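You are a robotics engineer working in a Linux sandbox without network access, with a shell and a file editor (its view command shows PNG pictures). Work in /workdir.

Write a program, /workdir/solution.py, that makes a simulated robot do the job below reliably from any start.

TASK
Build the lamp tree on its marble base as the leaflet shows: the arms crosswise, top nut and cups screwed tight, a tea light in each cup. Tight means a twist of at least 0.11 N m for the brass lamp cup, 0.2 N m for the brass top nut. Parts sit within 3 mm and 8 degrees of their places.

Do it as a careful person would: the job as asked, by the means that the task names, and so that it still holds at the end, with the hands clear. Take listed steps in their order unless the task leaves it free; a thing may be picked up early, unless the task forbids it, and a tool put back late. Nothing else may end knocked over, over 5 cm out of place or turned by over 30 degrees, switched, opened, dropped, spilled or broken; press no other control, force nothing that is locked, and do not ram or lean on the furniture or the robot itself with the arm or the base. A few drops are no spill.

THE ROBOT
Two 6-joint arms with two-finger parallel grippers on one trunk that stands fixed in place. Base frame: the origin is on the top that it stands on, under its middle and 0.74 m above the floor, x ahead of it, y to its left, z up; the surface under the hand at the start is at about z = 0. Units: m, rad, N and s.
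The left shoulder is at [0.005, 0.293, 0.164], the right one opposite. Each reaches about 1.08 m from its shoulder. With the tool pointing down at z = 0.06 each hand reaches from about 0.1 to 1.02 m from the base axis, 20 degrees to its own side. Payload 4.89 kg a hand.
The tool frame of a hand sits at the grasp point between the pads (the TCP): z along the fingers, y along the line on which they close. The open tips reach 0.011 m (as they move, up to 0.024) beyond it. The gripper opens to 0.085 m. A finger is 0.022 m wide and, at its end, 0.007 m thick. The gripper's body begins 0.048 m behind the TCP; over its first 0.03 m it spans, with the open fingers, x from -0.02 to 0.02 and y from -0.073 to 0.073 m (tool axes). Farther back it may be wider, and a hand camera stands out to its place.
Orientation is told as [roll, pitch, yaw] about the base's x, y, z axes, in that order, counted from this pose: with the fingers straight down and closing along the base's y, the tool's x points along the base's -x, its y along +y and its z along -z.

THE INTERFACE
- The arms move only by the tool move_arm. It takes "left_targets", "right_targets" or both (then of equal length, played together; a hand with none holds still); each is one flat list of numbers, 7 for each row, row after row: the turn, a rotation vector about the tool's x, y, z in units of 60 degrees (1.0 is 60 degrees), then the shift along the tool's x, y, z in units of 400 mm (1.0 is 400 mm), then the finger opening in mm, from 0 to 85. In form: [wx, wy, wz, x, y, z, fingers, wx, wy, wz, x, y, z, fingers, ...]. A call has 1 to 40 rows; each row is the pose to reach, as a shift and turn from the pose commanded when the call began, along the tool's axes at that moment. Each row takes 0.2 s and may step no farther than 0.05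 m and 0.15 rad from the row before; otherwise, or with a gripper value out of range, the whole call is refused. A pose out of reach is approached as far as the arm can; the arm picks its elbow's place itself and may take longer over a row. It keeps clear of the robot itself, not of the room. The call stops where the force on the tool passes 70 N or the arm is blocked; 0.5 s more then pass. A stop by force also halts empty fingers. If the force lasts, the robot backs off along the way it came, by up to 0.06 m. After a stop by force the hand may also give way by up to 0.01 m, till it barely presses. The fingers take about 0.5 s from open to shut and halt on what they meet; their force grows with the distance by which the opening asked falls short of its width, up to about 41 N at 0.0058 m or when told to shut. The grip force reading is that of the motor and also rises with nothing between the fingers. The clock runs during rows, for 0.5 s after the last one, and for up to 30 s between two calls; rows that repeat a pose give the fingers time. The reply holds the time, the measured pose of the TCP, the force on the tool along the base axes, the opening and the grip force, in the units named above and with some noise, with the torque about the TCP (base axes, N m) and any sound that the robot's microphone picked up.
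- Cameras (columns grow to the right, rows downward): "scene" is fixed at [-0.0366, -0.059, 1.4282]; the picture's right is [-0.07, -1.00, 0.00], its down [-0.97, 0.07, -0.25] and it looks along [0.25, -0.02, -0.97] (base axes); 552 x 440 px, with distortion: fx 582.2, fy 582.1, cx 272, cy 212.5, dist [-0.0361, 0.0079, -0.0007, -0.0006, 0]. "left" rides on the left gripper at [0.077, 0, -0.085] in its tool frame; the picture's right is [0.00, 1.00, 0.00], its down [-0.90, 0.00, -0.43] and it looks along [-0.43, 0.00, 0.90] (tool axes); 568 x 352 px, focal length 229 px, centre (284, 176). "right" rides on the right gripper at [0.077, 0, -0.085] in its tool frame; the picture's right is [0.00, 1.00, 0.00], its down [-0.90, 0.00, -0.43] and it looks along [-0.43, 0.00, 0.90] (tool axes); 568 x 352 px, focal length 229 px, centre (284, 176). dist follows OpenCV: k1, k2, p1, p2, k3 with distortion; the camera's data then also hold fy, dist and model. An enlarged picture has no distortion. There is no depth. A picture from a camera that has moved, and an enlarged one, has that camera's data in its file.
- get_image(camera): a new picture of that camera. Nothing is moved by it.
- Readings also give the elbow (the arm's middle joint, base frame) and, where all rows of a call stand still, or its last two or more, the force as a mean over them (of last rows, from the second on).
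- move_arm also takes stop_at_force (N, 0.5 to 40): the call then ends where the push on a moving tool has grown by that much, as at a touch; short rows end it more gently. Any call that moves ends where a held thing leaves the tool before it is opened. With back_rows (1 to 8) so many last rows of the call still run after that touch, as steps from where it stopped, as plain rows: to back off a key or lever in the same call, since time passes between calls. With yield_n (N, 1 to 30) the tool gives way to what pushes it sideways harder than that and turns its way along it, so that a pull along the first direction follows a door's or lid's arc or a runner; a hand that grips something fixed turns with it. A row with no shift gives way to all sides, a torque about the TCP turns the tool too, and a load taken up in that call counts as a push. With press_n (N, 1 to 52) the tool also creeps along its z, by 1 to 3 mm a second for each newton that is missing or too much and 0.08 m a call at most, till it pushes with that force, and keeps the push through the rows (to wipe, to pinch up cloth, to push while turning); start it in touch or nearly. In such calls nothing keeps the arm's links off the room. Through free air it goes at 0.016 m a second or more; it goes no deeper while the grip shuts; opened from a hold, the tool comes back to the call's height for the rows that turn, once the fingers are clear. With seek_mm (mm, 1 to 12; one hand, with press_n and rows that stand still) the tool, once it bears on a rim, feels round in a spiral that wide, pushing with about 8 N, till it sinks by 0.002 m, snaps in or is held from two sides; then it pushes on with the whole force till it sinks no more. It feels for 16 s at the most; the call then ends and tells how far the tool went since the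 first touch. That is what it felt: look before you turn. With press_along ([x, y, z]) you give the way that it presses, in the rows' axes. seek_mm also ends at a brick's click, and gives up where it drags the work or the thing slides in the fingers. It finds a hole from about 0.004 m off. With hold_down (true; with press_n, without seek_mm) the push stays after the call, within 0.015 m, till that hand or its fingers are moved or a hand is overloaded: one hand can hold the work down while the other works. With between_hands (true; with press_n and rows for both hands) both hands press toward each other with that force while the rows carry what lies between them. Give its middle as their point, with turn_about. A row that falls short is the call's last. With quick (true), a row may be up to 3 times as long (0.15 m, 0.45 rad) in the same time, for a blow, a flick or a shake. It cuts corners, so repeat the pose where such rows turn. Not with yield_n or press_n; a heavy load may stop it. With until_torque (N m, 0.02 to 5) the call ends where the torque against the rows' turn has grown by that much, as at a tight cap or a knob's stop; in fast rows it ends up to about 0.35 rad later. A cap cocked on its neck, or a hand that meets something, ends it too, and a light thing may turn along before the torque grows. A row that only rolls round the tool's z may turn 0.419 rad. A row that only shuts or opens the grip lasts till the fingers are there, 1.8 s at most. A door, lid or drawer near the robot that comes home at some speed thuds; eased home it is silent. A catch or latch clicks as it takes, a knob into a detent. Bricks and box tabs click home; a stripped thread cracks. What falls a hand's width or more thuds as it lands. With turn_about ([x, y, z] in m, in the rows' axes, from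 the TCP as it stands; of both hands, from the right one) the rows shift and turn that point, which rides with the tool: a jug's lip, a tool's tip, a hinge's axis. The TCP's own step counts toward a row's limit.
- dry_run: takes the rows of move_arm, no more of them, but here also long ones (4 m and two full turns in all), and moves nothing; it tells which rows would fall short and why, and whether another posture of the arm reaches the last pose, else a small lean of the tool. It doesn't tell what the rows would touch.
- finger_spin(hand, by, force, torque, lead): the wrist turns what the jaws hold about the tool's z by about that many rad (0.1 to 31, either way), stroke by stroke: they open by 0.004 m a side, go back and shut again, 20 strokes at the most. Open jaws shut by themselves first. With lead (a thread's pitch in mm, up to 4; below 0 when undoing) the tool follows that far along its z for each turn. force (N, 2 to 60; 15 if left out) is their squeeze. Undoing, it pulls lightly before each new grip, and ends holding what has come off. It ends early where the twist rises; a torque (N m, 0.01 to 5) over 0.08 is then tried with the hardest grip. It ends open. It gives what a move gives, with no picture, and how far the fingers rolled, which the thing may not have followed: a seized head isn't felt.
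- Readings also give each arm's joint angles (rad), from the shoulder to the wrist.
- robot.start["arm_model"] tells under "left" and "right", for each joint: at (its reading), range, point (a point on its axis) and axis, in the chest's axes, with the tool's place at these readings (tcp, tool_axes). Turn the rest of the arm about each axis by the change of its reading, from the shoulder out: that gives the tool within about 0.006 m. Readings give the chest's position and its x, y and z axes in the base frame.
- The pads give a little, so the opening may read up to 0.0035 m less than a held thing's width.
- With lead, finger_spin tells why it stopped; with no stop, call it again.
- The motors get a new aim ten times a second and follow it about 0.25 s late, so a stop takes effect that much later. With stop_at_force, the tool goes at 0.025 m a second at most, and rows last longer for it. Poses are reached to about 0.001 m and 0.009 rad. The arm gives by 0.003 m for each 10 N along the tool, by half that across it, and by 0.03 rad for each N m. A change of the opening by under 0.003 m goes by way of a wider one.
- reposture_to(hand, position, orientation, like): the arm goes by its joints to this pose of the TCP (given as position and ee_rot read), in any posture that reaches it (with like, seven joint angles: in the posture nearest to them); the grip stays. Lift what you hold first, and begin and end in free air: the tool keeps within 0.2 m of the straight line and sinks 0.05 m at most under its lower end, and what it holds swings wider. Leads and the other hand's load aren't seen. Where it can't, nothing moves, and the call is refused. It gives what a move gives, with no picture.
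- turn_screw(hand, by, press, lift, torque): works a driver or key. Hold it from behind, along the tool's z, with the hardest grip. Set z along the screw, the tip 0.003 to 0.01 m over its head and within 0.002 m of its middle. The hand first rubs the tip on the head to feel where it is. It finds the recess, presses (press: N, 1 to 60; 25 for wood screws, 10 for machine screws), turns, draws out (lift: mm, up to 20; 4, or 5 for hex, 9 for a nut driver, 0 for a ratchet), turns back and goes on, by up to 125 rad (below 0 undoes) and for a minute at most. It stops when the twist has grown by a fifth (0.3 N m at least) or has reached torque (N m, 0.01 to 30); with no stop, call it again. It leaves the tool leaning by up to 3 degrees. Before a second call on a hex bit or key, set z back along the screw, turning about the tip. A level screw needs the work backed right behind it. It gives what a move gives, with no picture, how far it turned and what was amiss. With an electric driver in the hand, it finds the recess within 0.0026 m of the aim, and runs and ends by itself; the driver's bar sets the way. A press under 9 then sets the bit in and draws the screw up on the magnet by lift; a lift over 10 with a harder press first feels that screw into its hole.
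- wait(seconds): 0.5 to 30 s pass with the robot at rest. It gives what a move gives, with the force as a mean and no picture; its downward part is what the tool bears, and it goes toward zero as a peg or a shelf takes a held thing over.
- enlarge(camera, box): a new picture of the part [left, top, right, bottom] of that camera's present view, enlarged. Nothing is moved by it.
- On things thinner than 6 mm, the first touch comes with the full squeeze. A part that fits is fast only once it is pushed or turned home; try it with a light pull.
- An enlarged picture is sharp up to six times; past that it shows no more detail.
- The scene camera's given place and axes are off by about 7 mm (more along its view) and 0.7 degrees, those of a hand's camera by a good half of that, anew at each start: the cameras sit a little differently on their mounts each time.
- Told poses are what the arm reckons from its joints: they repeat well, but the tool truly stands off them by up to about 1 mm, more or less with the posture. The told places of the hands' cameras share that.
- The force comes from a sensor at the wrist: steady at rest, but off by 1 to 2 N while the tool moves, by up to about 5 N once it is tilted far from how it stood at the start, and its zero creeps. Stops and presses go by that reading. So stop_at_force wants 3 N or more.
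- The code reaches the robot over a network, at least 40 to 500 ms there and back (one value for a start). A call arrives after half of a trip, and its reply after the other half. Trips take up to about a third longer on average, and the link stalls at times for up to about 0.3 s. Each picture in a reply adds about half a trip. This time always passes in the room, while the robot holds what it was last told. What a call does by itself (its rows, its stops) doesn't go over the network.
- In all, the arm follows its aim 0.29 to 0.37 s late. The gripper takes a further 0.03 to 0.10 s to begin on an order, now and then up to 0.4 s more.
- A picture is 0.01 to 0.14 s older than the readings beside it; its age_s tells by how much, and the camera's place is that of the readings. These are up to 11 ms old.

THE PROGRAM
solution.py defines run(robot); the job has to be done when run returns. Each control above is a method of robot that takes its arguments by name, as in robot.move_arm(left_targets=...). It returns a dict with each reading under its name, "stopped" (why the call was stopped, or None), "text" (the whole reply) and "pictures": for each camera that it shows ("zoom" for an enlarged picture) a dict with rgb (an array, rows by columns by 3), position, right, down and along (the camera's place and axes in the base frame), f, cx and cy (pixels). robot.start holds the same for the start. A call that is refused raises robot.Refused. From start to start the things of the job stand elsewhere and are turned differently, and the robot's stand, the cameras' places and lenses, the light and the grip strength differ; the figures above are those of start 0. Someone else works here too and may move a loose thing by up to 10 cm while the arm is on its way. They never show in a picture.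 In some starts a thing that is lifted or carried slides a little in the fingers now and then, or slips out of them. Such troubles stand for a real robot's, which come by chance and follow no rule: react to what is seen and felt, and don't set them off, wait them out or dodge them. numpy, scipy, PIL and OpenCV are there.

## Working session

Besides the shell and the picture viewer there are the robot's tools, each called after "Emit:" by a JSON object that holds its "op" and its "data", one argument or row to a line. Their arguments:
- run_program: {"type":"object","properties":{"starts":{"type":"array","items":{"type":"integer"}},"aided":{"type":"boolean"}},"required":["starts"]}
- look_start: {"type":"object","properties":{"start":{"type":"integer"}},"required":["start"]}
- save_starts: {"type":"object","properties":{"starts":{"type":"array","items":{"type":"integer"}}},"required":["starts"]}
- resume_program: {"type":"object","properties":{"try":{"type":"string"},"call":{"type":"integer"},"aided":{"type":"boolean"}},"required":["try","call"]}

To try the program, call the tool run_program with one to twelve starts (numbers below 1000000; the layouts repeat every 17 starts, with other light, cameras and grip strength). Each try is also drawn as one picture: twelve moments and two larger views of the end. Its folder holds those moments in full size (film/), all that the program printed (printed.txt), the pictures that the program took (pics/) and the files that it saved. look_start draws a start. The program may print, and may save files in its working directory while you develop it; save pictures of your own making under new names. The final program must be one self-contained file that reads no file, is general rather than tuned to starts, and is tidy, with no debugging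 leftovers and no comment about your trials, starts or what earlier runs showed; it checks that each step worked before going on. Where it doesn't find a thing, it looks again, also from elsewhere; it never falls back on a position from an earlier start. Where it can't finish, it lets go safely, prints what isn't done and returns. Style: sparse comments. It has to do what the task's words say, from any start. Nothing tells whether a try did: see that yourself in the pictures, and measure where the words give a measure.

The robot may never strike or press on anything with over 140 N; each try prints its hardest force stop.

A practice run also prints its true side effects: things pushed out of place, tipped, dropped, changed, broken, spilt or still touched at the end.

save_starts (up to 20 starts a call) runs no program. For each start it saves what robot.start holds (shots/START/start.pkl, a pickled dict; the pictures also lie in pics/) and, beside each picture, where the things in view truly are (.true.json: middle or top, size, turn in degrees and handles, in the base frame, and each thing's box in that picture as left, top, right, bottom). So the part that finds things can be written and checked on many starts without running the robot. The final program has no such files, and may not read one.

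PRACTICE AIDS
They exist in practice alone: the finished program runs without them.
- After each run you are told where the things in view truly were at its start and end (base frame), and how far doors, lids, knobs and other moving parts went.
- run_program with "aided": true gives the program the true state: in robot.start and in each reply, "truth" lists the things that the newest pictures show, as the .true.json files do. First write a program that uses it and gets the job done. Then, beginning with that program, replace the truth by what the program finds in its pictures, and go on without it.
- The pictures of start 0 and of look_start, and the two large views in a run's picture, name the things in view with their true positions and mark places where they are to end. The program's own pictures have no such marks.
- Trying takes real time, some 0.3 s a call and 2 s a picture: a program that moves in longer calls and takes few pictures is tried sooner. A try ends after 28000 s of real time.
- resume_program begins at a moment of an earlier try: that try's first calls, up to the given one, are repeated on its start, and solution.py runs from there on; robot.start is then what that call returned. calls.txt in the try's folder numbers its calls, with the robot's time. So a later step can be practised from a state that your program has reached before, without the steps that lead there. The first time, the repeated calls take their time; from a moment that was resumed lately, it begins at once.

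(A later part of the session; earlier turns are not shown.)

Emit:
{"op": "run_program", "data": {
  "starts": [80,70,78,601,521,504,624,571,631,628,526,607]
}}

```text
start 80: the program ran to its end; ended at 2427 s after 1424 calls; force stops 0; side effects: none; picture: runs/045_start80/film.png
truly, at the start (base frame, m): marble lamp base middle [0.295, -0.286, 0.084], turned -94.0 degrees; red bead middle [0.176, -0.338, 0.02], turned -116.0 degrees; long lamp arm middle [0.534, -0.032, 0.012], turned 4.0 degrees; tea light middle [0.313, -0.424, 0.009], turned -112.0 degrees; tea light middle [0.321, -0.682, 0.009], turned -107.0 degrees; green bead middle [0.463, -0.219, 0.028], turned -161.0 degrees; short lamp arm middle [0.334, -0.114, 0.012], turned 70.0 degrees; tea light middle [0.474, -0.361, 0.009], turned -90.0 degrees; tea light middle [0.338, -0.605, 0.009], turned -11.0 degrees; brass lamp cup middle [0.152, -0.636, 0.012], turned -99.0 degrees; brass lamp cup middle [0.175, -0.717, 0.012], turned -23.0 degrees; brass lamp cup middle [0.24, -0.496, 0.012], turned -48.0 degrees; brass lamp cup middle [0.362, -0.535, 0.012], turned -65.0 degrees; brass top nut middle [0.254, -0.095, 0.023], turned 28.0 degrees; lamp tree leaflet middle [0.635, -0.3, 0.133], turned -90.0 degrees; red pot middle [0.323, 0.155, 0.009], turned -90.0 degrees
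truly, at the end (base frame, m): marble lamp base middle [0.293, -0.285, 0.084], turned -96.0 degrees; red bead middle [0.294, -0.285, 0.052], turned -134.0 degrees; long lamp arm middle [0.293, -0.285, 0.083], turned 81.0 degrees; tea light middle [0.278, -0.384, 0.109], turned -105.0 degrees; tea light middle [0.73, 0.073, 0.019], turned 180.0 degrees; green bead middle [0.294, -0.284, 0.114], turned -167.0 degrees; short lamp arm middle [0.293, -0.285, 0.153], turned 170.0 degrees; tea light middle [0.311, -0.186, 0.109], turned -76.0 degrees; tea light middle [0.361, -0.297, 0.178], turned -34.0 degrees; brass lamp cup middle [0.36, -0.297, 0.168], turned -134.0 degrees; brass lamp cup middle [0.277, -0.384, 0.099], turned -49.0 degrees; brass lamp cup middle [0.31, -0.186, 0.099], turned 159.0 degrees; brass lamp cup middle [0.226, -0.274, 0.168], turned 168.0 degrees; brass top nut middle [0.293, -0.285, 0.18], turned 9.0 degrees
truly, parts that move: painted swivel lid turns from 0 (shut) to 135 (open) degrees: 130 at the start, 130 to 130 on the way, 130 at the end
the tea light slipped out of the fingers; trying again
no hand can get at the tea light; trying again
no hand can get at the tea light; trying again
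no hand can get at the tea light; trying again
no hand can get at the tea light; trying again
no hand can get at the tea light; trying again
no hand can get at the tea light; trying again
Giving up: no hand can get at the tea light. Not done: 1 x tea light.
clock 2426.4

start 70: the program ran to its end; ended at 1939 s after 1212 calls; force stops 0; side effects: none; picture: runs/045_start70/film.png
truly, at the start (base frame, m): marble lamp base middle [0.325, 0.099, 0.084], turned 84.0 degrees; red bead middle [0.226, 0.249, 0.02], turned -152.0 degrees; long lamp arm middle [0.484, 0.169, 0.012], turned 80.0 degrees; tea light middle [0.411, -0.132, 0.009], turned 49.0 degrees; tea light middle [0.206, -0.375, 0.009], turned -154.0 degrees; short lamp arm middle [0.406, 0.379, 0.012], turned 6.0 degrees; tea light middle [0.463, -0.353, 0.009], turned 35.0 degrees; tea light middle [0.355, -0.012, 0.009], turned -17.0 degrees; brass lamp cup middle [0.263, -0.033, 0.012], turned 146.0 degrees; brass lamp cup middle [0.314, -0.146, 0.012], turned 90.0 degrees; brass lamp cup middle [0.42, -0.215, 0.012], turned -95.0 degrees; brass top nut middle [0.306, 0.223, 0.023], turned 140.0 degrees; lamp tree leaflet middle [0.634, 0.001, 0.133], turned -90.0 degrees; painted pine box middle [0.423, 0.5, 0.013], turned -88.0 degrees; red pot middle [0.323, 0.455, 0.009], turned -90.0 degrees
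truly, at the end (base frame, m): marble lamp base middle [0.324, 0.099, 0.084], turned 84.0 degrees; red bead middle [0.324, 0.099, 0.052], turned -155.0 degrees; long lamp arm middle [0.324, 0.099, 0.083], turned 80.0 degrees; tea light middle [0.306, 0.001, 0.109], turned 49.0 degrees; tea light middle [0.391, 0.087, 0.178], turned -154.0 degrees; green bead middle [0.324, 0.099, 0.114], turned 11.0 degrees; short lamp arm middle [0.324, 0.099, 0.153], turned -10.0 degrees; tea light middle [0.341, 0.198, 0.109], turned 57.0 degrees; tea light middle [0.257, 0.111, 0.178], turned -5.0 degrees; brass lamp cup middle [0.391, 0.087, 0.168], turned -113.0 degrees; brass lamp cup middle [0.257, 0.111, 0.168], turned -95.0 degrees; brass lamp cup middle [0.341, 0.198, 0.099], turned 29.0 degrees; brass lamp cup middle [0.306, 0.001, 0.099], turned -35.0 degrees; brass top nut middle [0.324, 0.099, 0.18], turned 121.0 degrees
The lamp tree is finished.
clock 1939.0

start 78: the program ran to its end; ended at 1700 s after 1190 calls; force stops 0; side effects: none; picture: runs/045_start78/film.png
truly, at the start (base frame, m): marble lamp base middle [0.239, 0.007, 0.084], turned -112.0 degrees; red bead middle [0.418, -0.027, 0.02], turned 12.0 degrees; long lamp arm middle [0.46, 0.226, 0.012], turned -83.0 degrees; tea light middle [0.179, -0.316, 0.009], turned -105.0 degrees; tea light middle [0.493, -0.33, 0.009], turned 153.0 degrees; green bead middle [0.281, 0.393, 0.028], turned 65.0 degrees; short lamp arm middle [0.356, 0.274, 0.012], turned -87.0 degrees; tea light middle [0.348, -0.401, 0.009], turned -25.0 degrees; tea light middle [0.327, -0.181, 0.009], turned 109.0 degrees; brass lamp cup middle [0.253, -0.192, 0.012], turned 12.0 degrees; brass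 lamp cup middle [0.473, -0.197, 0.012], turned -91.0 degrees; brass lamp cup middle [0.098, -0.173, 0.012], turned -95.0 degrees; brass lamp cup middle [0.403, 0.065, 0.012], turned 170.0 degrees; brass top nut middle [0.298, 0.257, 0.023], turned -170.0 degrees; lamp tree leaflet middle [0.615, -0.018, 0.133], turned -88.0 degrees
truly, at the end (base frame, m): marble lamp base middle [0.238, 0.009, 0.084], turned -116.0 degrees; red bead middle [0.239, 0.009, 0.052], turned 6.0 degrees; long lamp arm middle [0.238, 0.009, 0.083], turned -30.0 degrees; tea light middle [0.204, -0.049, 0.178], turned -151.0 degrees; tea light middle [0.152, 0.06, 0.109], turned 153.0 degrees; green bead middle [0.239, 0.009, 0.114], turned 57.0 degrees; short lamp arm middle [0.238, 0.009, 0.153], turned -121.0 degrees; tea light middle [0.273, 0.068, 0.178], turned -26.0 degrees; tea light middle [0.325, -0.041, 0.109], turned 116.0 degrees; brass lamp cup middle [0.152, 0.059, 0.099], turned 34.0 degrees; brass lamp cup middle [0.273, 0.068, 0.168], turned -41.0 degrees; brass lamp cup middle [0.204, -0.049, 0.168], turned 141.0 degrees; brass lamp cup middle [0.325, -0.041, 0.099], turned -102.0 degrees; brass top nut middle [0.238, 0.009, 0.18], turned -162.0 degrees
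truly, parts that move: painted swivel lid turns from 0 (shut) to 135 (open) degrees: 130 at the start, 130 to 130 on the way, 130 at the end
The lamp tree is finished.
clock 1699.5

start 601: the program ran to its end; ended at 1734 s after 1130 calls; force stops 0; side effects: none; picture: runs/045_start601/film.png
truly, at the start (base frame, m): marble lamp base middle [0.347, 0.046, 0.084], turned 76.0 degrees; red bead middle [0.331, -0.115, 0.02], turned -108.0 degrees; long lamp arm middle [0.418, 0.307, 0.012], turned 92.0 degrees; tea light middle [0.337, -0.359, 0.009], turned -117.0 degrees; tea light middle [0.215, -0.102, 0.009], turned -43.0 degrees; green bead middle [0.193, 0.254, 0.028], turned 68.0 degrees; short lamp arm middle [0.329, 0.237, 0.012], turned 67.0 degrees; tea light middle [0.137, -0.197, 0.009], turned 173.0 degrees; tea light middle [0.357, -0.216, 0.009], turned 125.0 degrees; brass lamp cup middle [0.222, -0.182, 0.012], turned 165.0 degrees; brass lamp cup middle [0.221, -0.349, 0.012], turned 61.0 degrees; brass lamp cup middle [0.201, 0.106, 0.012], turned -143.0 degrees; brass lamp cup middle [0.276, -0.258, 0.012], turned 147.0 degrees; brass top nut middle [0.222, 0.168, 0.023], turned 90.0 degrees; lamp tree leaflet middle [0.585, 0.0, 0.133], turned -90.0 degrees
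truly, at the end (base frame, m): marble lamp base middle [0.346, 0.045, 0.084], turned 76.0 degrees; red bead middle [0.346, 0.046, 0.052], turned -116.0 degrees; long lamp arm middle [0.346, 0.045, 0.083], turned 73.0 degrees; tea light middle [0.411, 0.024, 0.178], turned -117.0 degrees; tea light middle [0.317, -0.051, 0.109], turned -27.0 degrees; green bead middle [0.346, 0.046, 0.114], turned 65.0 degrees; short lamp arm middle [0.346, 0.045, 0.153], turned -18.0 degrees; tea light middle [0.282, 0.066, 0.178], turned 179.0 degrees; tea light middle [0.375, 0.141, 0.109], turned 11.0 degrees; brass lamp cup middle [0.411, 0.024, 0.168], turned 176.0 degrees; brass lamp cup middle [0.281, 0.066, 0.168], turned 32.0 degrees; brass lamp cup middle [0.375, 0.141, 0.099], turned 144.0 degrees; brass lamp cup middle [0.317, -0.051, 0.099], turned -154.0 degrees; brass top nut middle [0.346, 0.045, 0.18], turned 34.0 degrees
the cup slipped out of the fingers; trying again
the cup slipped out of the fingers; trying again
the tea light slipped out of the fingers; trying again
The lamp tree is finished.
clock 1734.2

start 521: the program ran to its end; ended at 1464 s after 953 calls; force stops 0; side effects: none; picture: runs/045_start521/film.png
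truly, at the start (base frame, m): marble lamp base middle [0.249, 0.012, 0.084], turned -93.0 degrees; red bead middle [0.337, 0.182, 0.02], turned -78.0 degrees; long lamp arm middle [0.091, 0.157, 0.012], turned -72.0 degrees; tea light middle [0.312, -0.343, 0.009], turned 11.0 degrees; tea light middle [0.153, -0.099, 0.009], turned -87.0 degrees; green bead middle [0.101, -0.042, 0.028], turned -83.0 degrees; short lamp arm middle [0.433, 0.338, 0.012], turned -108.0 degrees; tea light middle [0.444, -0.253, 0.009], turned 145.0 degrees; brass lamp cup middle [0.276, -0.249, 0.012], turned -53.0 degrees; brass lamp cup middle [0.192, -0.277, 0.012], turned 1.0 degrees; brass lamp cup middle [0.364, 0.049, 0.012], turned -69.0 degrees; brass lamp cup middle [0.28, -0.159, 0.012], turned 144.0 degrees; brass top nut middle [0.177, 0.265, 0.023], turned 99.0 degrees; lamp tree leaflet middle [0.519, 0.019, 0.133], turned -88.0 degrees
truly, at the end (base frame, m): marble lamp base middle [0.249, 0.013, 0.084], turned -95.0 degrees; red bead middle [0.249, 0.014, 0.052], turned -108.0 degrees; long lamp arm middle [0.249, 0.013, 0.083], turned -9.0 degrees; tea light middle [0.312, -0.343, 0.009], turned 11.0 degrees; tea light middle [0.153, -0.099, 0.009], turned -87.0 degrees; green bead middle [0.25, 0.013, 0.114], turned -91.0 degrees; short lamp arm middle [0.249, 0.013, 0.153], turned -100.0 degrees; tea light middle [0.444, -0.253, 0.009], turned 145.0 degrees; tea light middle [0.37, -0.275, 0.009], turned 25.0 degrees; brass lamp cup middle [0.348, -0.003, 0.099], turned 65.0 degrees; brass lamp cup middle [0.261, 0.08, 0.168], turned 46.0 degrees; brass lamp cup middle [0.364, 0.049, 0.012], turned -69.0 degrees; brass lamp cup middle [0.151, 0.029, 0.099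], turned 120.0 degrees; brass top nut middle [0.249, 0.013, 0.18], turned 87.0 degrees
truly, parts that move: painted swivel lid turns from 0 (shut) to 135 (open) degrees: 130 at the start, 130 to 130 on the way, 130 at the end
no hand can get at the cup; trying again
no hand can get at the cup; trying again
no hand can get at the cup; trying again
no hand can get at the cup; trying again
no hand can get at the cup; trying again
no hand can get at the cup; trying again
Giving up: no hand can get at the cup. Not done: 1 x cup, 4 x tea light.
clock 1463.5

start 504: the program ran to its end; ended at 1948 s after 1186 calls; force stops 0; side effects: none; picture: runs/045_start504/film.png
truly, at the start (base frame, m): marble lamp base middle [0.249, 0.012, 0.084], turned -93.0 degrees; red bead middle [0.337, 0.182, 0.02], turned -78.0 degrees; long lamp arm middle [0.091, 0.157, 0.012], turned -72.0 degrees; tea light middle [0.312, -0.343, 0.009], turned 11.0 degrees; tea light middle [0.153, -0.099, 0.009], turned -87.0 degrees; green bead middle [0.101, -0.042, 0.028], turned -83.0 degrees; short lamp arm middle [0.433, 0.338, 0.012], turned -108.0 degrees; tea light middle [0.444, -0.253, 0.009], turned 145.0 degrees; tea light middle [0.067, -0.285, 0.009], turned 1.0 degrees; brass lamp cup middle [0.276, -0.249, 0.012], turned -53.0 degrees; brass lamp cup middle [0.192, -0.277, 0.012], turned 1.0 degrees; brass lamp cup middle [0.364, 0.049, 0.012], turned -69.0 degrees; brass lamp cup middle [0.28, -0.159, 0.012], turned 144.0 degrees; lamp tree leaflet middle [0.519, 0.019, 0.133], turned -88.0 degrees
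truly, at the end (base frame, m): marble lamp base middle [0.249, 0.013, 0.084], turned -93.0 degrees; red bead middle [0.249, 0.012, 0.052], turned -80.0 degrees; long lamp arm middle [0.249, 0.013, 0.083], turned -7.0 degrees; tea light middle [0.257, 0.08, 0.178], turned 11.0 degrees; tea light middle [0.349, 0.001, 0.109], turned -94.0 degrees; green bead middle [0.249, 0.013, 0.114], turned -87.0 degrees; short lamp arm middle [0.249, 0.013, 0.153], turned -97.0 degrees; tea light middle [0.15, 0.024, 0.109], turned 161.0 degrees; tea light middle [0.241, -0.055, 0.178], turned 82.0 degrees; brass lamp cup middle [0.15, 0.024, 0.099], turned -47.0 degrees; brass lamp cup middle [0.257, 0.08, 0.168], turned 46.0 degrees; brass lamp cup middle [0.241, -0.055, 0.168], turned 126.0 degrees; brass lamp cup middle [0.348, 0.001, 0.099], turned 135.0 degrees; brass top nut middle [0.249, 0.013, 0.18], turned 91.0 degrees
The lamp tree is finished.
clock 1947.4

start 624: the program ran to its end; ended at 2014 s after 1290 calls; force stops 0; side effects: none; picture: runs/045_start624/film.png
truly, at the start (base frame, m): marble lamp base middle [0.295, -0.286, 0.084], turned -94.0 degrees; red bead middle [0.176, -0.338, 0.02], turned -116.0 degrees; long lamp arm middle [0.534, -0.032, 0.012], turned 4.0 degrees; tea light middle [0.313, -0.424, 0.009], turned -112.0 degrees; tea light middle [0.321, -0.682, 0.009], turned -107.0 degrees; green bead middle [0.463, -0.219, 0.028], turned -161.0 degrees; short lamp arm middle [0.334, -0.114, 0.012], turned 70.0 degrees; tea light middle [0.474, -0.361, 0.009], turned -90.0 degrees; tea light middle [0.338, -0.605, 0.009], turned -11.0 degrees; brass lamp cup middle [0.152, -0.636, 0.012], turned -99.0 degrees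; brass lamp cup middle [0.175, -0.717, 0.012], turned -23.0 degrees; brass lamp cup middle [0.24, -0.496, 0.012], turned -48.0 degrees; brass lamp cup middle [0.362, -0.535, 0.012], turned -65.0 degrees; brass top nut middle [0.254, -0.095, 0.023], turned 28.0 degrees; lamp tree leaflet middle [0.635, -0.3, 0.133], turned -90.0 degrees; painted pine box middle [0.423, 0.2, 0.013], turned -88.0 degrees
truly, at the end (base frame, m): marble lamp base middle [0.293, -0.287, 0.084], turned -94.0 degrees; red bead middle [0.293, -0.287, 0.052], turned -132.0 degrees; long lamp arm middle [0.293, -0.287, 0.083], turned 83.0 degrees; tea light middle [0.306, -0.187, 0.109], turned -89.0 degrees; tea light middle [0.28, -0.386, 0.109], turned -99.0 degrees; green bead middle [0.293, -0.287, 0.114], turned -164.0 degrees; short lamp arm middle [0.293, -0.287, 0.153], turned 172.0 degrees; tea light middle [0.361, -0.296, 0.178], turned -82.0 degrees; tea light middle [0.226, -0.278, 0.178], turned -27.0 degrees; brass lamp cup middle [0.28, -0.386, 0.099], turned -71.0 degrees; brass lamp cup middle [0.36, -0.296, 0.168], turned -45.0 degrees; brass lamp cup middle [0.306, -0.188, 0.099], turned 153.0 degrees; brass lamp cup middle [0.226, -0.278, 0.168], turned -126.0 degrees; brass top nut middle [0.293, -0.287, 0.18], turned 9.0 degrees
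truly, parts that move: painted swivel lid turns from 0 (shut) to 135 (open) degrees: 130 at the start, 130 to 130 on the way, 130 at the end
The lamp tree is finished.
clock 2014.2

start 571: the program ran to its end; ended at 1983 s after 1325 calls; force stops 0; side effects: none; picture: runs/045_start571/film.png
truly, at the start (base frame, m): marble lamp base middle [0.239, 0.007, 0.084], turned -112.0 degrees; red bead middle [0.418, -0.026, 0.02], turned 12.0 degrees; long lamp arm middle [0.46, 0.226, 0.012], turned -83.0 degrees; tea light middle [0.179, -0.316, 0.009], turned -105.0 degrees; tea light middle [0.493, -0.33, 0.009], turned 153.0 degrees; green bead middle [0.281, 0.393, 0.028], turned 65.0 degrees; short lamp arm middle [0.356, 0.274, 0.012], turned -87.0 degrees; tea light middle [0.348, -0.401, 0.009], turned -25.0 degrees; tea light middle [0.327, -0.181, 0.009], turned 109.0 degrees; brass lamp cup middle [0.253, -0.192, 0.012], turned 12.0 degrees; brass lamp cup middle [0.473, -0.196, 0.012], turned -91.0 degrees; brass lamp cup middle [0.098, -0.173, 0.012], turned -95.0 degrees; brass lamp cup middle [0.403, 0.065, 0.012], turned 170.0 degrees; brass top nut middle [0.297, 0.257, 0.023], turned -170.0 degrees; lamp tree leaflet middle [0.615, -0.018, 0.133], turned -88.0 degrees; painted pine box middle [0.423, 0.5, 0.013], turned -88.0 degrees
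truly, at the end (base frame, m): marble lamp base middle [0.239, 0.008, 0.084], turned -114.0 degrees; red bead middle [0.239, 0.007, 0.052], turned 8.0 degrees; long lamp arm middle [0.239, 0.008, 0.083], turned -28.0 degrees; tea light middle [0.207, -0.052, 0.178], turned -151.0 degrees; tea light middle [0.151, 0.054, 0.109], turned 153.0 degrees; green bead middle [0.239, 0.008, 0.114], turned 59.0 degrees; short lamp arm middle [0.239, 0.008, 0.153], turned 61.0 degrees; tea light middle [0.272, 0.067, 0.178], turned -26.0 degrees; tea light middle [0.328, -0.04, 0.109], turned 117.0 degrees; brass lamp cup middle [0.151, 0.054, 0.099], turned 41.0 degrees; brass lamp cup middle [0.328, -0.039, 0.099], turned -18.0 degrees; brass lamp cup middle [0.207, -0.052, 0.168], turned -175.0 degrees; brass lamp cup middle [0.272, 0.067, 0.168], turned 147.0 degrees; brass top nut middle [0.239, 0.008, 0.18], turned -158.0 degrees
truly, parts that move: painted swivel lid turns from 0 (shut) to 135 (open) degrees: 130 at the start, 130 to 130 on the way, 130 at the end
the short arm slipped out of the fingers; trying again
the cup slipped out of the fingers; trying again
The lamp tree is finished.
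clock 1982.5

start 631: the program ran to its end; ended at 1886 s after 1202 calls; force stops 0; side effects: none; picture: runs/045_start631/film.png
truly, at the start (base frame, m): marble lamp base middle [0.325, 0.099, 0.084], turned 84.0 degrees; red bead middle [0.226, 0.249, 0.02], turned -152.0 degrees; long lamp arm middle [0.484, 0.169, 0.012], turned 80.0 degrees; tea light middle [0.411, -0.132, 0.009], turned 49.0 degrees; tea light middle [0.206, -0.375, 0.009], turned -154.0 degrees; green bead middle [0.161, 0.115, 0.028], turned 15.0 degrees; short lamp arm middle [0.406, 0.379, 0.012], turned 6.0 degrees; tea light middle [0.463, -0.353, 0.009], turned 35.0 degrees; tea light middle [0.355, -0.012, 0.009], turned -17.0 degrees; brass lamp cup middle [0.251, -0.287, 0.012], turned -111.0 degrees; brass lamp cup middle [0.263, -0.033, 0.012], turned 146.0 degrees; brass lamp cup middle [0.314, -0.146, 0.012], turned 90.0 degrees; brass lamp cup middle [0.42, -0.215, 0.012], turned -95.0 degrees; brass top nut middle [0.306, 0.223, 0.023], turned 140.0 degrees; lamp tree leaflet middle [0.634, 0.001, 0.133], turned -90.0 degrees
truly, at the end (base frame, m): marble lamp base middle [0.324, 0.099, 0.084], turned 84.0 degrees; red bead middle [0.323, 0.098, 0.052], turned -155.0 degrees; long lamp arm middle [0.324, 0.099, 0.083], turned 80.0 degrees; tea light middle [0.307, 0.0, 0.109], turned 50.0 degrees; tea light middle [0.391, 0.086, 0.178], turned -154.0 degrees; green bead middle [0.323, 0.099, 0.114], turned 11.0 degrees; short lamp arm middle [0.324, 0.099, 0.153], turned -10.0 degrees; tea light middle [0.342, 0.196, 0.109], turned 56.0 degrees; tea light middle [0.257, 0.11, 0.178], turned -7.0 degrees; brass lamp cup middle [0.391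, 0.086, 0.168], turned -118.0 degrees; brass lamp cup middle [0.257, 0.111, 0.168], turned -87.0 degrees; brass lamp cup middle [0.342, 0.197, 0.099], turned 23.0 degrees; brass lamp cup middle [0.306, 0.0, 0.099], turned -29.0 degrees; brass top nut middle [0.324, 0.099, 0.18], turned 154.0 degrees
truly, parts that move: painted swivel lid turns from 0 (shut) to 135 (open) degrees: 130 at the start, 130 to 130 on the way, 130 at the end
the top nut slipped out of the fingers; trying again
The lamp tree is finished.
clock 1886.4

start 628: the program ran to its end; ended at 1961 s after 1280 calls; force stops 0; side effects: none; picture: runs/045_start628/film.png
truly, at the start (base frame, m): marble lamp base middle [0.408, -0.034, 0.084], turned 38.0 degrees; red bead middle [0.334, 0.314, 0.02], turned -119.0 degrees; long lamp arm middle [0.472, 0.314, 0.012], turned 53.0 degrees; tea light middle [0.326, -0.304, 0.009], turned -48.0 degrees; tea light middle [0.448, -0.375, 0.009], turned 32.0 degrees; green bead middle [0.213, 0.303, 0.028], turned 26.0 degrees; short lamp arm middle [0.192, 0.029, 0.012], turned -169.0 degrees; tea light middle [0.123, -0.248, 0.009], turned -91.0 degrees; tea light middle [0.276, -0.066, 0.009], turned -29.0 degrees; brass lamp cup middle [0.537, -0.268, 0.012], turned 80.0 degrees; brass lamp cup middle [0.287, -0.225, 0.012], turned -15.0 degrees; brass lamp cup middle [0.409, -0.255, 0.012], turned 28.0 degrees; brass lamp cup middle [0.257, -0.366, 0.012], turned 0.0 degrees; brass top nut middle [0.5, 0.12, 0.023], turned -39.0 degrees; lamp tree leaflet middle [0.633, -0.014, 0.133], turned -90.0 degrees
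truly, at the end (base frame, m): marble lamp base middle [0.408, -0.034, 0.084], turned 38.0 degrees; red bead middle [0.409, -0.034, 0.052], turned -91.0 degrees; long lamp arm middle [0.408, -0.034, 0.083], turned 34.0 degrees; tea light middle [0.446, -0.091, 0.178], turned 27.0 degrees; tea light middle [0.492, 0.022, 0.109], turned 17.0 degrees; green bead middle [0.409, -0.033, 0.114], turned 22.0 degrees; short lamp arm middle [0.408, -0.034, 0.153], turned 124.0 degrees; tea light middle [0.371, 0.024, 0.178], turned -129.0 degrees; tea light middle [0.326, -0.09, 0.109], turned -170.0 degrees; brass lamp cup middle [0.446, -0.09, 0.168], turned 132.0 degrees; brass lamp cup middle [0.491, 0.022, 0.099], turned -10.0 degrees; brass lamp cup middle [0.326, -0.09, 0.099], turned 50.0 degrees; brass lamp cup middle [0.371, 0.023, 0.168], turned 90.0 degrees; brass top nut middle [0.408, -0.034, 0.18], turned -91.0 degrees
truly, parts that move: painted swivel lid turns from 0 (shut) to 135 (open) degrees: 130 at the start, 130 to 130 on the way, 130 at the end
the tea light slipped out of the fingers; trying again
The lamp tree is finished.
clock 1960.5

start 526: the program ran to its end; ended at 1967 s after 1225 calls; force stops 0; side effects: none; picture: runs/045_start526/film.png
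truly, at the start (base frame, m): marble lamp base middle [0.408, -0.034, 0.084], turned 38.0 degrees; red bead middle [0.334, 0.314, 0.02], turned -119.0 degrees; long lamp arm middle [0.472, 0.314, 0.012], turned 53.0 degrees; tea light middle [0.326, -0.304, 0.009], turned -48.0 degrees; tea light middle [0.448, -0.375, 0.009], turned 32.0 degrees; green bead middle [0.213, 0.303, 0.028], turned 26.0 degrees; short lamp arm middle [0.192, 0.029, 0.012], turned -169.0 degrees; tea light middle [0.123, -0.248, 0.009], turned -91.0 degrees; tea light middle [0.276, -0.066, 0.009], turned -29.0 degrees; brass lamp cup middle [0.537, -0.268, 0.012], turned 80.0 degrees; brass lamp cup middle [0.287, -0.225, 0.012], turned -15.0 degrees; brass lamp cup middle [0.409, -0.255, 0.012], turned 28.0 degrees; brass lamp cup middle [0.257, -0.366, 0.012], turned 0.0 degrees; brass top nut middle [0.5, 0.12, 0.023], turned -39.0 degrees; lamp tree leaflet middle [0.633, -0.014, 0.133], turned -90.0 degrees
truly, at the end (base frame, m): marble lamp base middle [0.409, -0.034, 0.084], turned 38.0 degrees; red bead middle [0.409, -0.033, 0.052], turned -91.0 degrees; long lamp arm middle [0.409, -0.034, 0.083], turned 34.0 degrees; tea light middle [0.326, -0.091, 0.109], turned -48.0 degrees; tea light middle [0.491, 0.022, 0.109], turned 32.0 degrees; green bead middle [0.409, -0.034, 0.114], turned 22.0 degrees; short lamp arm middle [0.409, -0.034, 0.153], turned 123.0 degrees; tea light middle [0.371, 0.023, 0.178], turned -122.0 degrees; tea light middle [0.446, -0.091, 0.178], turned -21.0 degrees; brass lamp cup middle [0.446, -0.09, 0.168], turned 132.0 degrees; brass lamp cup middle [0.326, -0.09, 0.099], turned 6.0 degrees; brass lamp cup middle [0.491, 0.023, 0.099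], turned 28.0 degrees; brass lamp cup middle [0.371, 0.023, 0.168], turned -90.0 degrees; brass top nut middle [0.409, -0.034, 0.18], turned -87.0 degrees
truly, parts that move: painted swivel lid turns from 0 (shut) to 135 (open) degrees: 130 at the start, 130 to 130 on the way, 130 at the end
The lamp tree is finished.
clock 1967.0

start 607: the program ran to its end; ended at 2402 s after 1288 calls; force stops 0; side effects: none; picture: runs/045_start607/film.png
truly, at the start (base frame, m): marble lamp base middle [0.295, -0.286, 0.084], turned -94.0 degrees; red bead middle [0.176, -0.338, 0.02], turned -116.0 degrees; long lamp arm middle [0.534, -0.032, 0.012], turned 4.0 degrees; tea light middle [0.313, -0.424, 0.009], turned -112.0 degrees; tea light middle [0.321, -0.682, 0.009], turned -107.0 degrees; green bead middle [0.463, -0.219, 0.028], turned -161.0 degrees; short lamp arm middle [0.334, -0.114, 0.012], turned 70.0 degrees; tea light middle [0.474, -0.361, 0.009], turned -90.0 degrees; tea light middle [0.338, -0.605, 0.009], turned -11.0 degrees; brass lamp cup middle [0.152, -0.636, 0.012], turned -99.0 degrees; brass lamp cup middle [0.175, -0.717, 0.012], turned -23.0 degrees; brass lamp cup middle [0.24, -0.496, 0.012], turned -48.0 degrees; brass lamp cup middle [0.362, -0.535, 0.012], turned -65.0 degrees; brass top nut middle [0.254, -0.095, 0.023], turned 28.0 degrees; red pot middle [0.323, 0.155, 0.009], turned -90.0 degrees; painted pine box middle [0.423, 0.2, 0.013], turned -88.0 degrees
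truly, at the end (base frame, m): marble lamp base middle [0.294, -0.287, 0.084], turned -94.0 degrees; red bead middle [0.294, -0.286, 0.052], turned -133.0 degrees; long lamp arm middle [0.294, -0.287, 0.083], turned 83.0 degrees; tea light middle [0.307, -0.188, 0.109], turned 39.0 degrees; tea light middle [0.281, -0.386, 0.109], turned -100.0 degrees; green bead middle [0.294, -0.287, 0.114], turned -164.0 degrees; short lamp arm middle [0.294, -0.287, 0.153], turned 172.0 degrees; tea light middle [0.362, -0.295, 0.178], turned -82.0 degrees; tea light middle [0.227, -0.277, 0.178], turned -27.0 degrees; brass lamp cup middle [0.307, -0.187, 0.099], turned 57.0 degrees; brass lamp cup middle [0.282, -0.386, 0.099], turned -9.0 degrees; brass lamp cup middle [0.227, -0.277, 0.168], turned -91.0 degrees; brass lamp cup middle [0.362, -0.296, 0.168], turned -148.0 degrees; brass top nut middle [0.294, -0.287, 0.18], turned 10.0 degrees
truly, parts that move: painted swivel lid turns from 0 (shut) to 135 (open) degrees: 130 at the start, 130 to 130 on the way, 130 at the end
the fingers missed the cup; trying again
The lamp tree is finished.
clock 2401.7
```

```bash
cd /workdir; grep -n "TROUBLE\|^.\{0,22\}\(pick\|install\|bring_nearer\|set_down\)" runs/045_start521/trace.txt | cut -c1-200 | head -60; echo; grep -n "TROUBLE" -B6 -A30 runs/045_start80/trace.txt | cut -c1-230 | head -110
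```

```text
36:[  81.2 c61 p26] install red bead@[0.2491 0.0123 0.032 ]
37:[  81.2 c61 p26] bring_nearer ['tea light@[ 0.0679 -0.2842  0.    ]'] ['left', 'right']
40:[  81.2 c61 p26] pick right tea light@[ 0.0679 -0.2842  0.    ] hold-0.9
43:[ 108.1 c78 p28]   -> pick True
44:[ 108.1 c78 p28] set_down right ['left', 'right']
59:[ 135.8 c98 p30]   -> set_down None
60:[ 135.8 c98 p30]   -> bring_nearer True
63:[ 135.8 c98 p30] pick left red bead@[0.3385 0.1821 0.    ] hold-0.95
104:[ 224.9 c160 p37] install long arm@[0.2485 0.0125 0.072 ]
105:[ 224.9 c160 p37] bring_nearer ['cup@[0.3649 0.0491 0.    ]'] ['left', 'right']
109:[ 224.9 c160 p37] pick left long arm@[ 0.0922  0.157  -0.    ] hold0.15
140:[ 312.8 c208 p44] install green bead@[0.2487 0.0124 0.087 ]
141:[ 312.8 c208 p44] bring_nearer ['cup@[0.3649 0.0491 0.    ]'] ['left', 'right']
145:[ 312.8 c208 p44] pick left green bead@[ 0.1022 -0.0409 -0.    ] hold-0.69
152:[ 372.1 c242 p53] bring_nearer ['green bead@[ 0.1438  0.0453 -0.    ]'] ['left', 'right']
155:[ 372.1 c242 p53] pick left green bead@[ 0.1438  0.0453 -0.    ] hold-0.3
159:[ 388.6 c252 p55] set_down left ['left', 'right']
178:[ 411.7 c268 p57] pick left green bead@[0.295 0.175 0.   ] hold-0.69
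210:[ 464.1 c307 p64] install short arm@[0.249  0.0127 0.142 ]
211:[ 464.1 c307 p64] bring_nearer ['cup@[0.3649 0.0491 0.    ]'] ['left', 'right']
215:[ 464.1 c307 p64] pick left short arm@[ 0.4344  0.3376 -0.    ] hold0.0
242:[ 533.0 c356 p71] install top nut@[0.2491 0.0124 0.157 ]
243:[ 533.0 c356 p71] bring_nearer ['cup@[0.3649 0.0491 0.    ]'] ['left', 'right']
247:[ 533.0 c356 p71] bring_nearer ['top nut@[0.1778 0.2655 0.    ]'] ['left', 'right']
250:[ 533.0 c356 p71] pick left top nut@[0.1778 0.2655 0.    ] hold-0.3
254:[ 557.6 c371 p73] set_down left ['left', 'right']
273:[ 578.5 c385 p75] pick left top nut@[0.295 0.275 0.   ] hold0.0
316:[ 837.6 c551 p83] install cup@[0.349 0.006 0.087]
317:[ 837.6 c551 p83] bring_nearer ['cup@[0.3649 0.0491 0.    ]'] ['left', 'right']
321:[ 837.6 c551 p83] pick right cup@[ 0.2761 -0.2487 -0.    ] hold0.0
362:[1017.5 c668 p91] install cup@[0.1506 0.0275 0.087 ]
363:[1017.5 c668 p91] bring_nearer ['cup@[0.3649 0.0491 0.    ]'] ['left', 'right']
367:[1017.5 c668 p91] pick left cup@[ 0.2808 -0.1589  0.    ] hold0.0
406:[1184.8 c775 p99] install cup@[0.2609 0.0801 0.157 ]
407:[1184.8 c775 p99] bring_nearer ['cup@[0.3649 0.0491 0.    ]'] ['left', 'right']
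411:[1184.8 c775 p99] bring_nearer ['cup@[ 0.1925 -0.276  -0.    ]', 'cup@[0.3649 0.0491 0.    ]'] ['left', 'right']
414:[1184.8 c775 p99] pick right cup@[ 0.1925 -0.276  -0.    ] hold-0.3
418:[1212.6 c789 p101] set_down right ['left', 'right']
437:[1232.8 c802 p103] pick right cup@[ 0.295 -0.225  0.   ] hold0.0
481:[1412.0 c934 p111] install cup@[ 0.235  -0.0535  0.157 ]
482:[1412.0 c934 p111] bring_nearer ['cup@[0.3649 0.0491 0.    ]'] ['left', 'right']
486:[1412.0 c934 p111] bring_nearer ['cup@[0.3649 0.0491 0.    ]'] ['left']
488:[1412.0 c934 p111] TROUBLE no hand can get at the cup ['step', 'mount', 'fetch'] [('left', array([ 0.3293,  0.4804,  0.5495,  0.001 , -0.001 ]), 0.0543), ('right', array([ 0.2598,  0.08  ,  0.2398
489:[1420.4 c938 p112] bring_nearer ['cup@[0.3649 0.0491 0.    ]'] ['left', 'right']
493:[1420.4 c938 p112] bring_nearer ['cup@[0.3649 0.0491 0.    ]'] ['left']
495:[1420.4 c938 p112] TROUBLE no hand can get at the cup ['step', 'mount', 'fetch'] [('left', array([ 0.3293,  0.4804,  0.5495,  0.001 , -0.001 ]), 0.0636), ('right', array([ 0.2604,  0.0797,  0.2652
496:[1426.5 c941 p113] bring_nearer ['cup@[0.3649 0.0491 0.    ]'] ['left', 'right']
500:[1426.5 c941 p113] bring_nearer ['cup@[0.3649 0.0491 0.    ]'] ['left']
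502:[1426.5 c941 p113] TROUBLE no hand can get at the cup ['step', 'mount', 'fetch'] [('left', array([ 0.3293,  0.4804,  0.5495,  0.001 , -0.001 ]), 0.0725), ('right', array([ 0.2604,  0.0797,  0.2652
503:[1432.8 c944 p114] bring_nearer ['cup@[0.3649 0.0491 0.    ]'] ['left', 'right']
507:[1432.8 c944 p114] bring_nearer ['cup@[0.3649 0.0491 0.    ]'] ['left']
509:[1432.8 c944 p114] TROUBLE no hand can get at the cup ['step', 'mount', 'fetch'] [('left', array([ 0.3293,  0.4804,  0.5495,  0.001 , -0.001 ]), 0.0815), ('right', array([ 0.2604,  0.0797,  0.2652
510:[1439.5 c947 p115] bring_nearer ['cup@[0.3649 0.0491 0.    ]'] ['left', 'right']
514:[1439.5 c947 p115] bring_nearer ['cup@[0.3649 0.0491 0.    ]'] ['left']
516:[1439.5 c947 p115] TROUBLE no hand can get at the cup ['step', 'mount', 'fetch'] [('left', array([ 0.3293,  0.4804,  0.5495,  0.001 , -0.001 ]), 0.0851), ('right', array([ 0.2604,  0.0797,  0.2651
517:[1439.5 c948 p116] bring_nearer ['cup@[0.3649 0.0491 0.    ]'] ['left', 'right']
521:[1439.5 c948 p116] bring_nearer ['cup@[0.3649 0.0491 0.    ]'] ['left']
523:[1439.5 c948 p116] TROUBLE no hand can get at the cup ['step', 'mount', 'fetch'] [('left', array([ 0.3293,  0.4804,  0.5495,  0.001 , -0.001 ]), 0.0851), ('right', array([ 0.2604,  0.0797,  0.2651
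524:[1439.5 c949 p117] bring_nearer ['cup@[0.3649 0.0491 0.    ]'] ['left', 'right']
528:[1439.5 c949 p117] bring_nearer ['cup@[0.3649 0.0491 0.    ]'] ['left']

606-[2142.3 c1251 p142] aim left tea light@[ 0.3102 -0.186   0.1   ]
607-[2142.3 c1251 p142] search  [ 0.2936 -0.2846 -0.    ]
608-[2148.2 c1255 p143]   fit basex1 pics[143] sup 0.85 at [ 0.2936 -0.2847  0.    ] moved [ 0.  -0.1  0. ] no truth 0.1s
609-[2148.2 c1255 p143]   fit long armx4 pics[143] sup 0.71 at [ 0.2936 -0.2847  0.072 ] moved [-0. -0.  0.] no truth 0.1s
610-[2148.2 c1255 p143]   fit short armx3 pics[143] sup 0.54 at [ 0.2936 -0.2847  0.142 ] moved [-0. -0.  0.] no truth 0.1s
611-[2154.6 c1260 p144]    mv left 2 {} [0.3136, -0.142, 0.1735] [-0.005, 0.0, 0.391] F [-0.7, -1.6, -1.3] T [0.29, -0.12, -0.02] w 0.0 20.9 | stopped in row 2 (left hand): the held thing left the tool; the commanded pose is now t
612:[2157.1 c1260 p144] TROUBLE the tea light slipped out of the fingers ['step', 'mount', 'g', 'put', 'g', 'aim', 'travel', '_move', 'go', 'send'] [('left', array([ 0.3136, -0.142 ,  0.1735,  0.391 , -0.    ]), 0.0), ('right', ar
613-[2164.5 c1264 p145] search  [ 0.3134 -0.1422  0.    ]
614-[2164.5 c1264 p145] search  [ 0.2936 -0.2847  0.    ]
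615-[2164.5 c1264 p145] pick right tea light@[ 0.4719 -0.3622 -0.    ] hold0.0
616-[2180.4 c1273 p147]     any way tea light pic 147 0.96 at [ 0.4751 -0.3613  0.009 ] lean 0 no truth 2.3s
617-[2195.9 c1281 p147]   forget tea light [ 0.4751 -0.3613  0.    ] no truth
618-[2199.4 c1283 p147]   -> pick True
619-[2199.4 c1283 p147] put right tea light@[ 0.3104 -0.1861  0.1   ]
620-[2199.4 c1283 p147] aim right tea light@[ 0.3104 -0.1861  0.1   ]
621-[2199.4 c1283 p147] search  [ 0.2936 -0.2847  0.    ]
622-[2204.6 c1288 p149]     any way tea light pic 149 0.27 at [0.5644 0.3034 0.0089] lean 180 no truth 1.7s
623-[2204.6 c1289 p150]     any way tea light pic 150 0.30 at [0.4064 0.1853 0.0191] lean 90 no truth 2.1s
624-[2204.6 c1290 p151]     any way tea light pic 151 0.29 at [0.4176 0.2042 0.0089] lean 0 no truth 2.5s
625-[2204.6 c1290 p151]   fit basex1 pics[148] sup 0.99 at [ 0.2951 -0.2842  0.    ] moved [1.5 0.5 0. ] no truth 0.1s
626-[2204.6 c1290 p151]   fit long armx4 pics[148] sup 0.69 at [ 0.2951 -0.2842  0.072 ] moved [-0.  0. -0.] no truth 0.1s
627-[2204.6 c1290 p151]   fit short armx3 pics[148] sup 0.67 at [ 0.2951 -0.2842  0.142 ] moved [-0. -0. -0.] no truth 0.1s
628-[2220.6 c1297 p153]   fit cupx1 pics[152, 153] sup 0.64 at [ 0.311  -0.1852  0.0869] moved [-1.2  0.5 -0.1] no truth 0.2s
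629-[2220.6 c1297 p153]   -> aim [np.float64(0.012), np.float64(0.393), np.float64(0.0)]
630-[2222.6 c1298 p153] inspect right
631-[2223.9 c1300 p154]   fit tea lightx1 pics[154] sup 0.93 at [ 0.3101 -0.1851  0.1384] moved [-0.4  0.7  0.5] no truth 0.1s
632-[2223.9 c1300 p154]   fit tea lightx1 pics[154] sup 0.94 at [ 0.3101 -0.1851  0.1384] moved [-0.4  0.7  0.5] no truth 0.1s
633-[2223.9 c1300 p154]   fit tea lightx1 pics[154] sup 0.93 at [ 0.3101 -0.1851  0.1384] moved [-0.4  0.7  0.5] no truth 0.1s
634-[2223.9 c1300 p154]   fit tea lightx1 pics[154] sup 0.91 at [ 0.3102 -0.185   0.1383] moved [-0.3  0.7  0.4] no truth 0.0s
635-[2223.9 c1300 p154]   -> inspect True
636-[2230.7 c1304 p154] lower right 0.1 0.01
637-[2230.7 c1305 p154]    mv right 18 {'stop_at_force': 4} [0.3119, -0.1846, 0.134] [-0.004, 0.005, 0.393] F [1.1, 0.2, 1.6] T [-0.06, 0.18, -0.01] w 0.0375 25.9 | stopped in row 16 (right hand): the force on the tool changed by 
638-[2234.8 c1306 p154]    wt [0.3119, -0.1846, 0.134] [-0.004, 0.005, 0.393] F [1.1, -0.1, 1.2] T [-0.03, 0.16, -0.04] w 0.0375 25.5
639-[2236.0 c1306 p154]   -> lower 0.001
640-[2238.9 c1308 p154]   -> put True
641-[2238.9 c1308 p154] seated right tea light@[ 0.311  -0.1852  0.1   ]
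642-[2240.2 c1310 p155]   fit tea lightx1 pics[155] sup 0.97 at [ 0.3112 -0.1849  0.1004] moved [0.3 0.2 0.4] no truth 0.1s
--
704-[2386.8 c1400 p169]     any way tea light pic 169 0.11 at [-0.0363 -0.1093  0.009 ] lean 180 no truth 2.0s
705-[2395.1 c1404 p171]     any way tea light pic 171 0.06 at [0.3335 0.1438 0.0089] lean 180 no truth 2.1s
706-[2395.1 c1405 p172]     any way tea light pic 172 0.61 at [0.7362 0.0697 0.019 ] lean 90 no truth 1.9s
707-[2395.1 c1405 p172] search  [ 0.2951 -0.2846  0.    ]
708-[2395.1 c1405 p172] bring_nearer ['tea light@[0.7355 0.0607 0.019 ]'] ['left', 'right']
709-[2395.1 c1405 p172]   -> bring_nearer False
710:[2395.1 c1405 p172] TROUBLE no hand can get at the tea light ['step', 'mount', 'fetch'] [('left', array([0.3299, 0.4802, 0.55  , 0.004 , 0.    ]), 0.0101), ('right', array([ 0.4404, -0.3492,  0.3802,  0.002 , -0.3   ]), 0.0476
711-[2403.8 c1408 p173] bring_nearer ['tea light@[0.7355 0.0607 0.019 ]'] ['left', 'right']
712-[2403.8 c1408 p173]   -> bring_nearer False
713-[2403.8 c1408 p173] search  [ 0.4212 -0.3997  0.    ]
714-[2403.8 c1408 p173] search  [ 0.2951 -0.2846  0.    ]
715-[2403.8 c1408 p173] bring_nearer ['tea light@[0.7355 0.0607 0.019 ]'] ['left', 'right']
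716-[2403.8 c1408 p173]   -> bring_nearer False
717:[2403.8 c1408 p173] TROUBLE no hand can get at the tea light ['step', 'mount', 'fetch'] [('left', array([0.3299, 0.4802, 0.5499, 0.004 , 0.    ]), 0.0188), ('right', array([ 0.4404, -0.3493,  0.3802,  0.002 , -0.3   ]), 0.0563
718-[2407.7 c1411 p174] bring_nearer ['tea light@[0.7355 0.0607 0.019 ]'] ['left', 'right']
719-[2407.7 c1411 p174]   -> bring_nearer False
720-[2407.7 c1411 p174] search  [ 0.4212 -0.3997  0.    ]
721-[2407.7 c1411 p174] search  [ 0.2951 -0.2846  0.    ]
722-[2407.7 c1411 p174] bring_nearer ['tea light@[0.7355 0.0607 0.019 ]'] ['left', 'right']
723-[2407.7 c1411 p174]   -> bring_nearer False
724:[2407.7 c1411 p174] TROUBLE no hand can get at the tea light ['step', 'mount', 'fetch'] [('left', array([0.33  , 0.4802, 0.5499, 0.004 , 0.    ]), 0.028), ('right', array([ 0.4404, -0.3493,  0.3802,  0.002 , -0.3   ]), 0.0655)
725-[2411.5 c1414 p175] bring_nearer ['tea light@[0.7355 0.0607 0.019 ]'] ['left', 'right']
726-[2411.5 c1414 p175]   -> bring_nearer False
727-[2411.5 c1414 p175] search  [ 0.4212 -0.3997  0.    ]
728-[2411.5 c1414 p175] search  [ 0.2951 -0.2846  0.    ]
729-[2411.5 c1414 p175] bring_nearer ['tea light@[0.7355 0.0607 0.019 ]'] ['left', 'right']
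730-[2411.5 c1414 p175]   -> bring_nearer False
731:[2411.5 c1414 p175] TROUBLE no hand can get at the tea light ['step', 'mount', 'fetch'] [('left', array([0.33  , 0.4802, 0.5499, 0.004 , 0.    ]), 0.0367), ('right', array([ 0.4404, -0.3493,  0.3802,  0.002 , -0.3   ]), 0.0745
732-[2415.3 c1417 p176] bring_nearer ['tea light@[0.7355 0.0607 0.019 ]'] ['left', 'right']
733-[2415.3 c1417 p176]   -> bring_nearer False
734-[2415.3 c1417 p176] search  [ 0.4212 -0.3997  0.    ]
735-[2415.3 c1417 p176] search  [ 0.2951 -0.2846  0.    ]
736-[2415.3 c1417 p176] bring_nearer ['tea light@[0.7355 0.0607 0.019 ]'] ['left', 'right']
737-[2415.3 c1417 p176]   -> bring_nearer False
738:[2415.3 c1417 p176] TROUBLE no hand can get at the tea light ['step', 'mount', 'fetch'] [('left', array([0.33  , 0.4802, 0.5499, 0.004 , 0.    ]), 0.0459), ('right', array([ 0.4404, -0.3493,  0.3802,  0.002 , -0.3   ]), 0.0837
739-[2419.1 c1420 p177] bring_nearer ['tea light@[0.7355 0.0607 0.019 ]'] ['left', 'right']
740-[2419.1 c1420 p177]   -> bring_nearer False
741-[2419.1 c1420 p177] search  [ 0.4212 -0.3997  0.    ]
742-[2419.1 c1420 p177] search  [ 0.2951 -0.2846  0.    ]
743-[2419.1 c1420 p177] bring_nearer ['tea light@[0.7355 0.0607 0.019 ]'] ['left', 'right']
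744-[2419.1 c1420 p177]   -> bring_nearer False
745:[2419.1 c1420 p177] TROUBLE no hand can get at the tea light ['step', 'mount', 'fetch'] [('left', array([0.3299, 0.4802, 0.5499, 0.004 , 0.    ]), 0.0552), ('right', array([ 0.4404, -0.3493,  0.3802,  0.002 , -0.3   ]), 0.0837
746-[2421.6 c1422 p178] bring_nearer ['tea light@[0.7355 0.0607 0.019 ]'] ['left', 'right']
747-[2421.6 c1422 p178]   -> bring_nearer False
748-[2421.6 c1422 p178] search  [ 0.4212 -0.3997  0.    ]
749-[2421.6 c1422 p178] search  [ 0.2951 -0.2846  0.    ]
750-[2421.6 c1422 p178] bring_nearer ['tea light@[0.7355 0.0607 0.019 ]'] ['left', 'right']
751-[2421.6 c1422 p178]   -> bring_nearer False
752:[2421.6 c1422 p178] TROUBLE no hand can get at the tea light ['step', 'mount', 'fetch'] [('left', array([0.33  , 0.4802, 0.5499, 0.004 , 0.    ]), 0.0641), ('right', array([ 0.4404, -0.3493,  0.3802,  0.002 , -0.3   ]), 0.0837
753-[2426.4 c1424 p178] cpu 117.443879443
```

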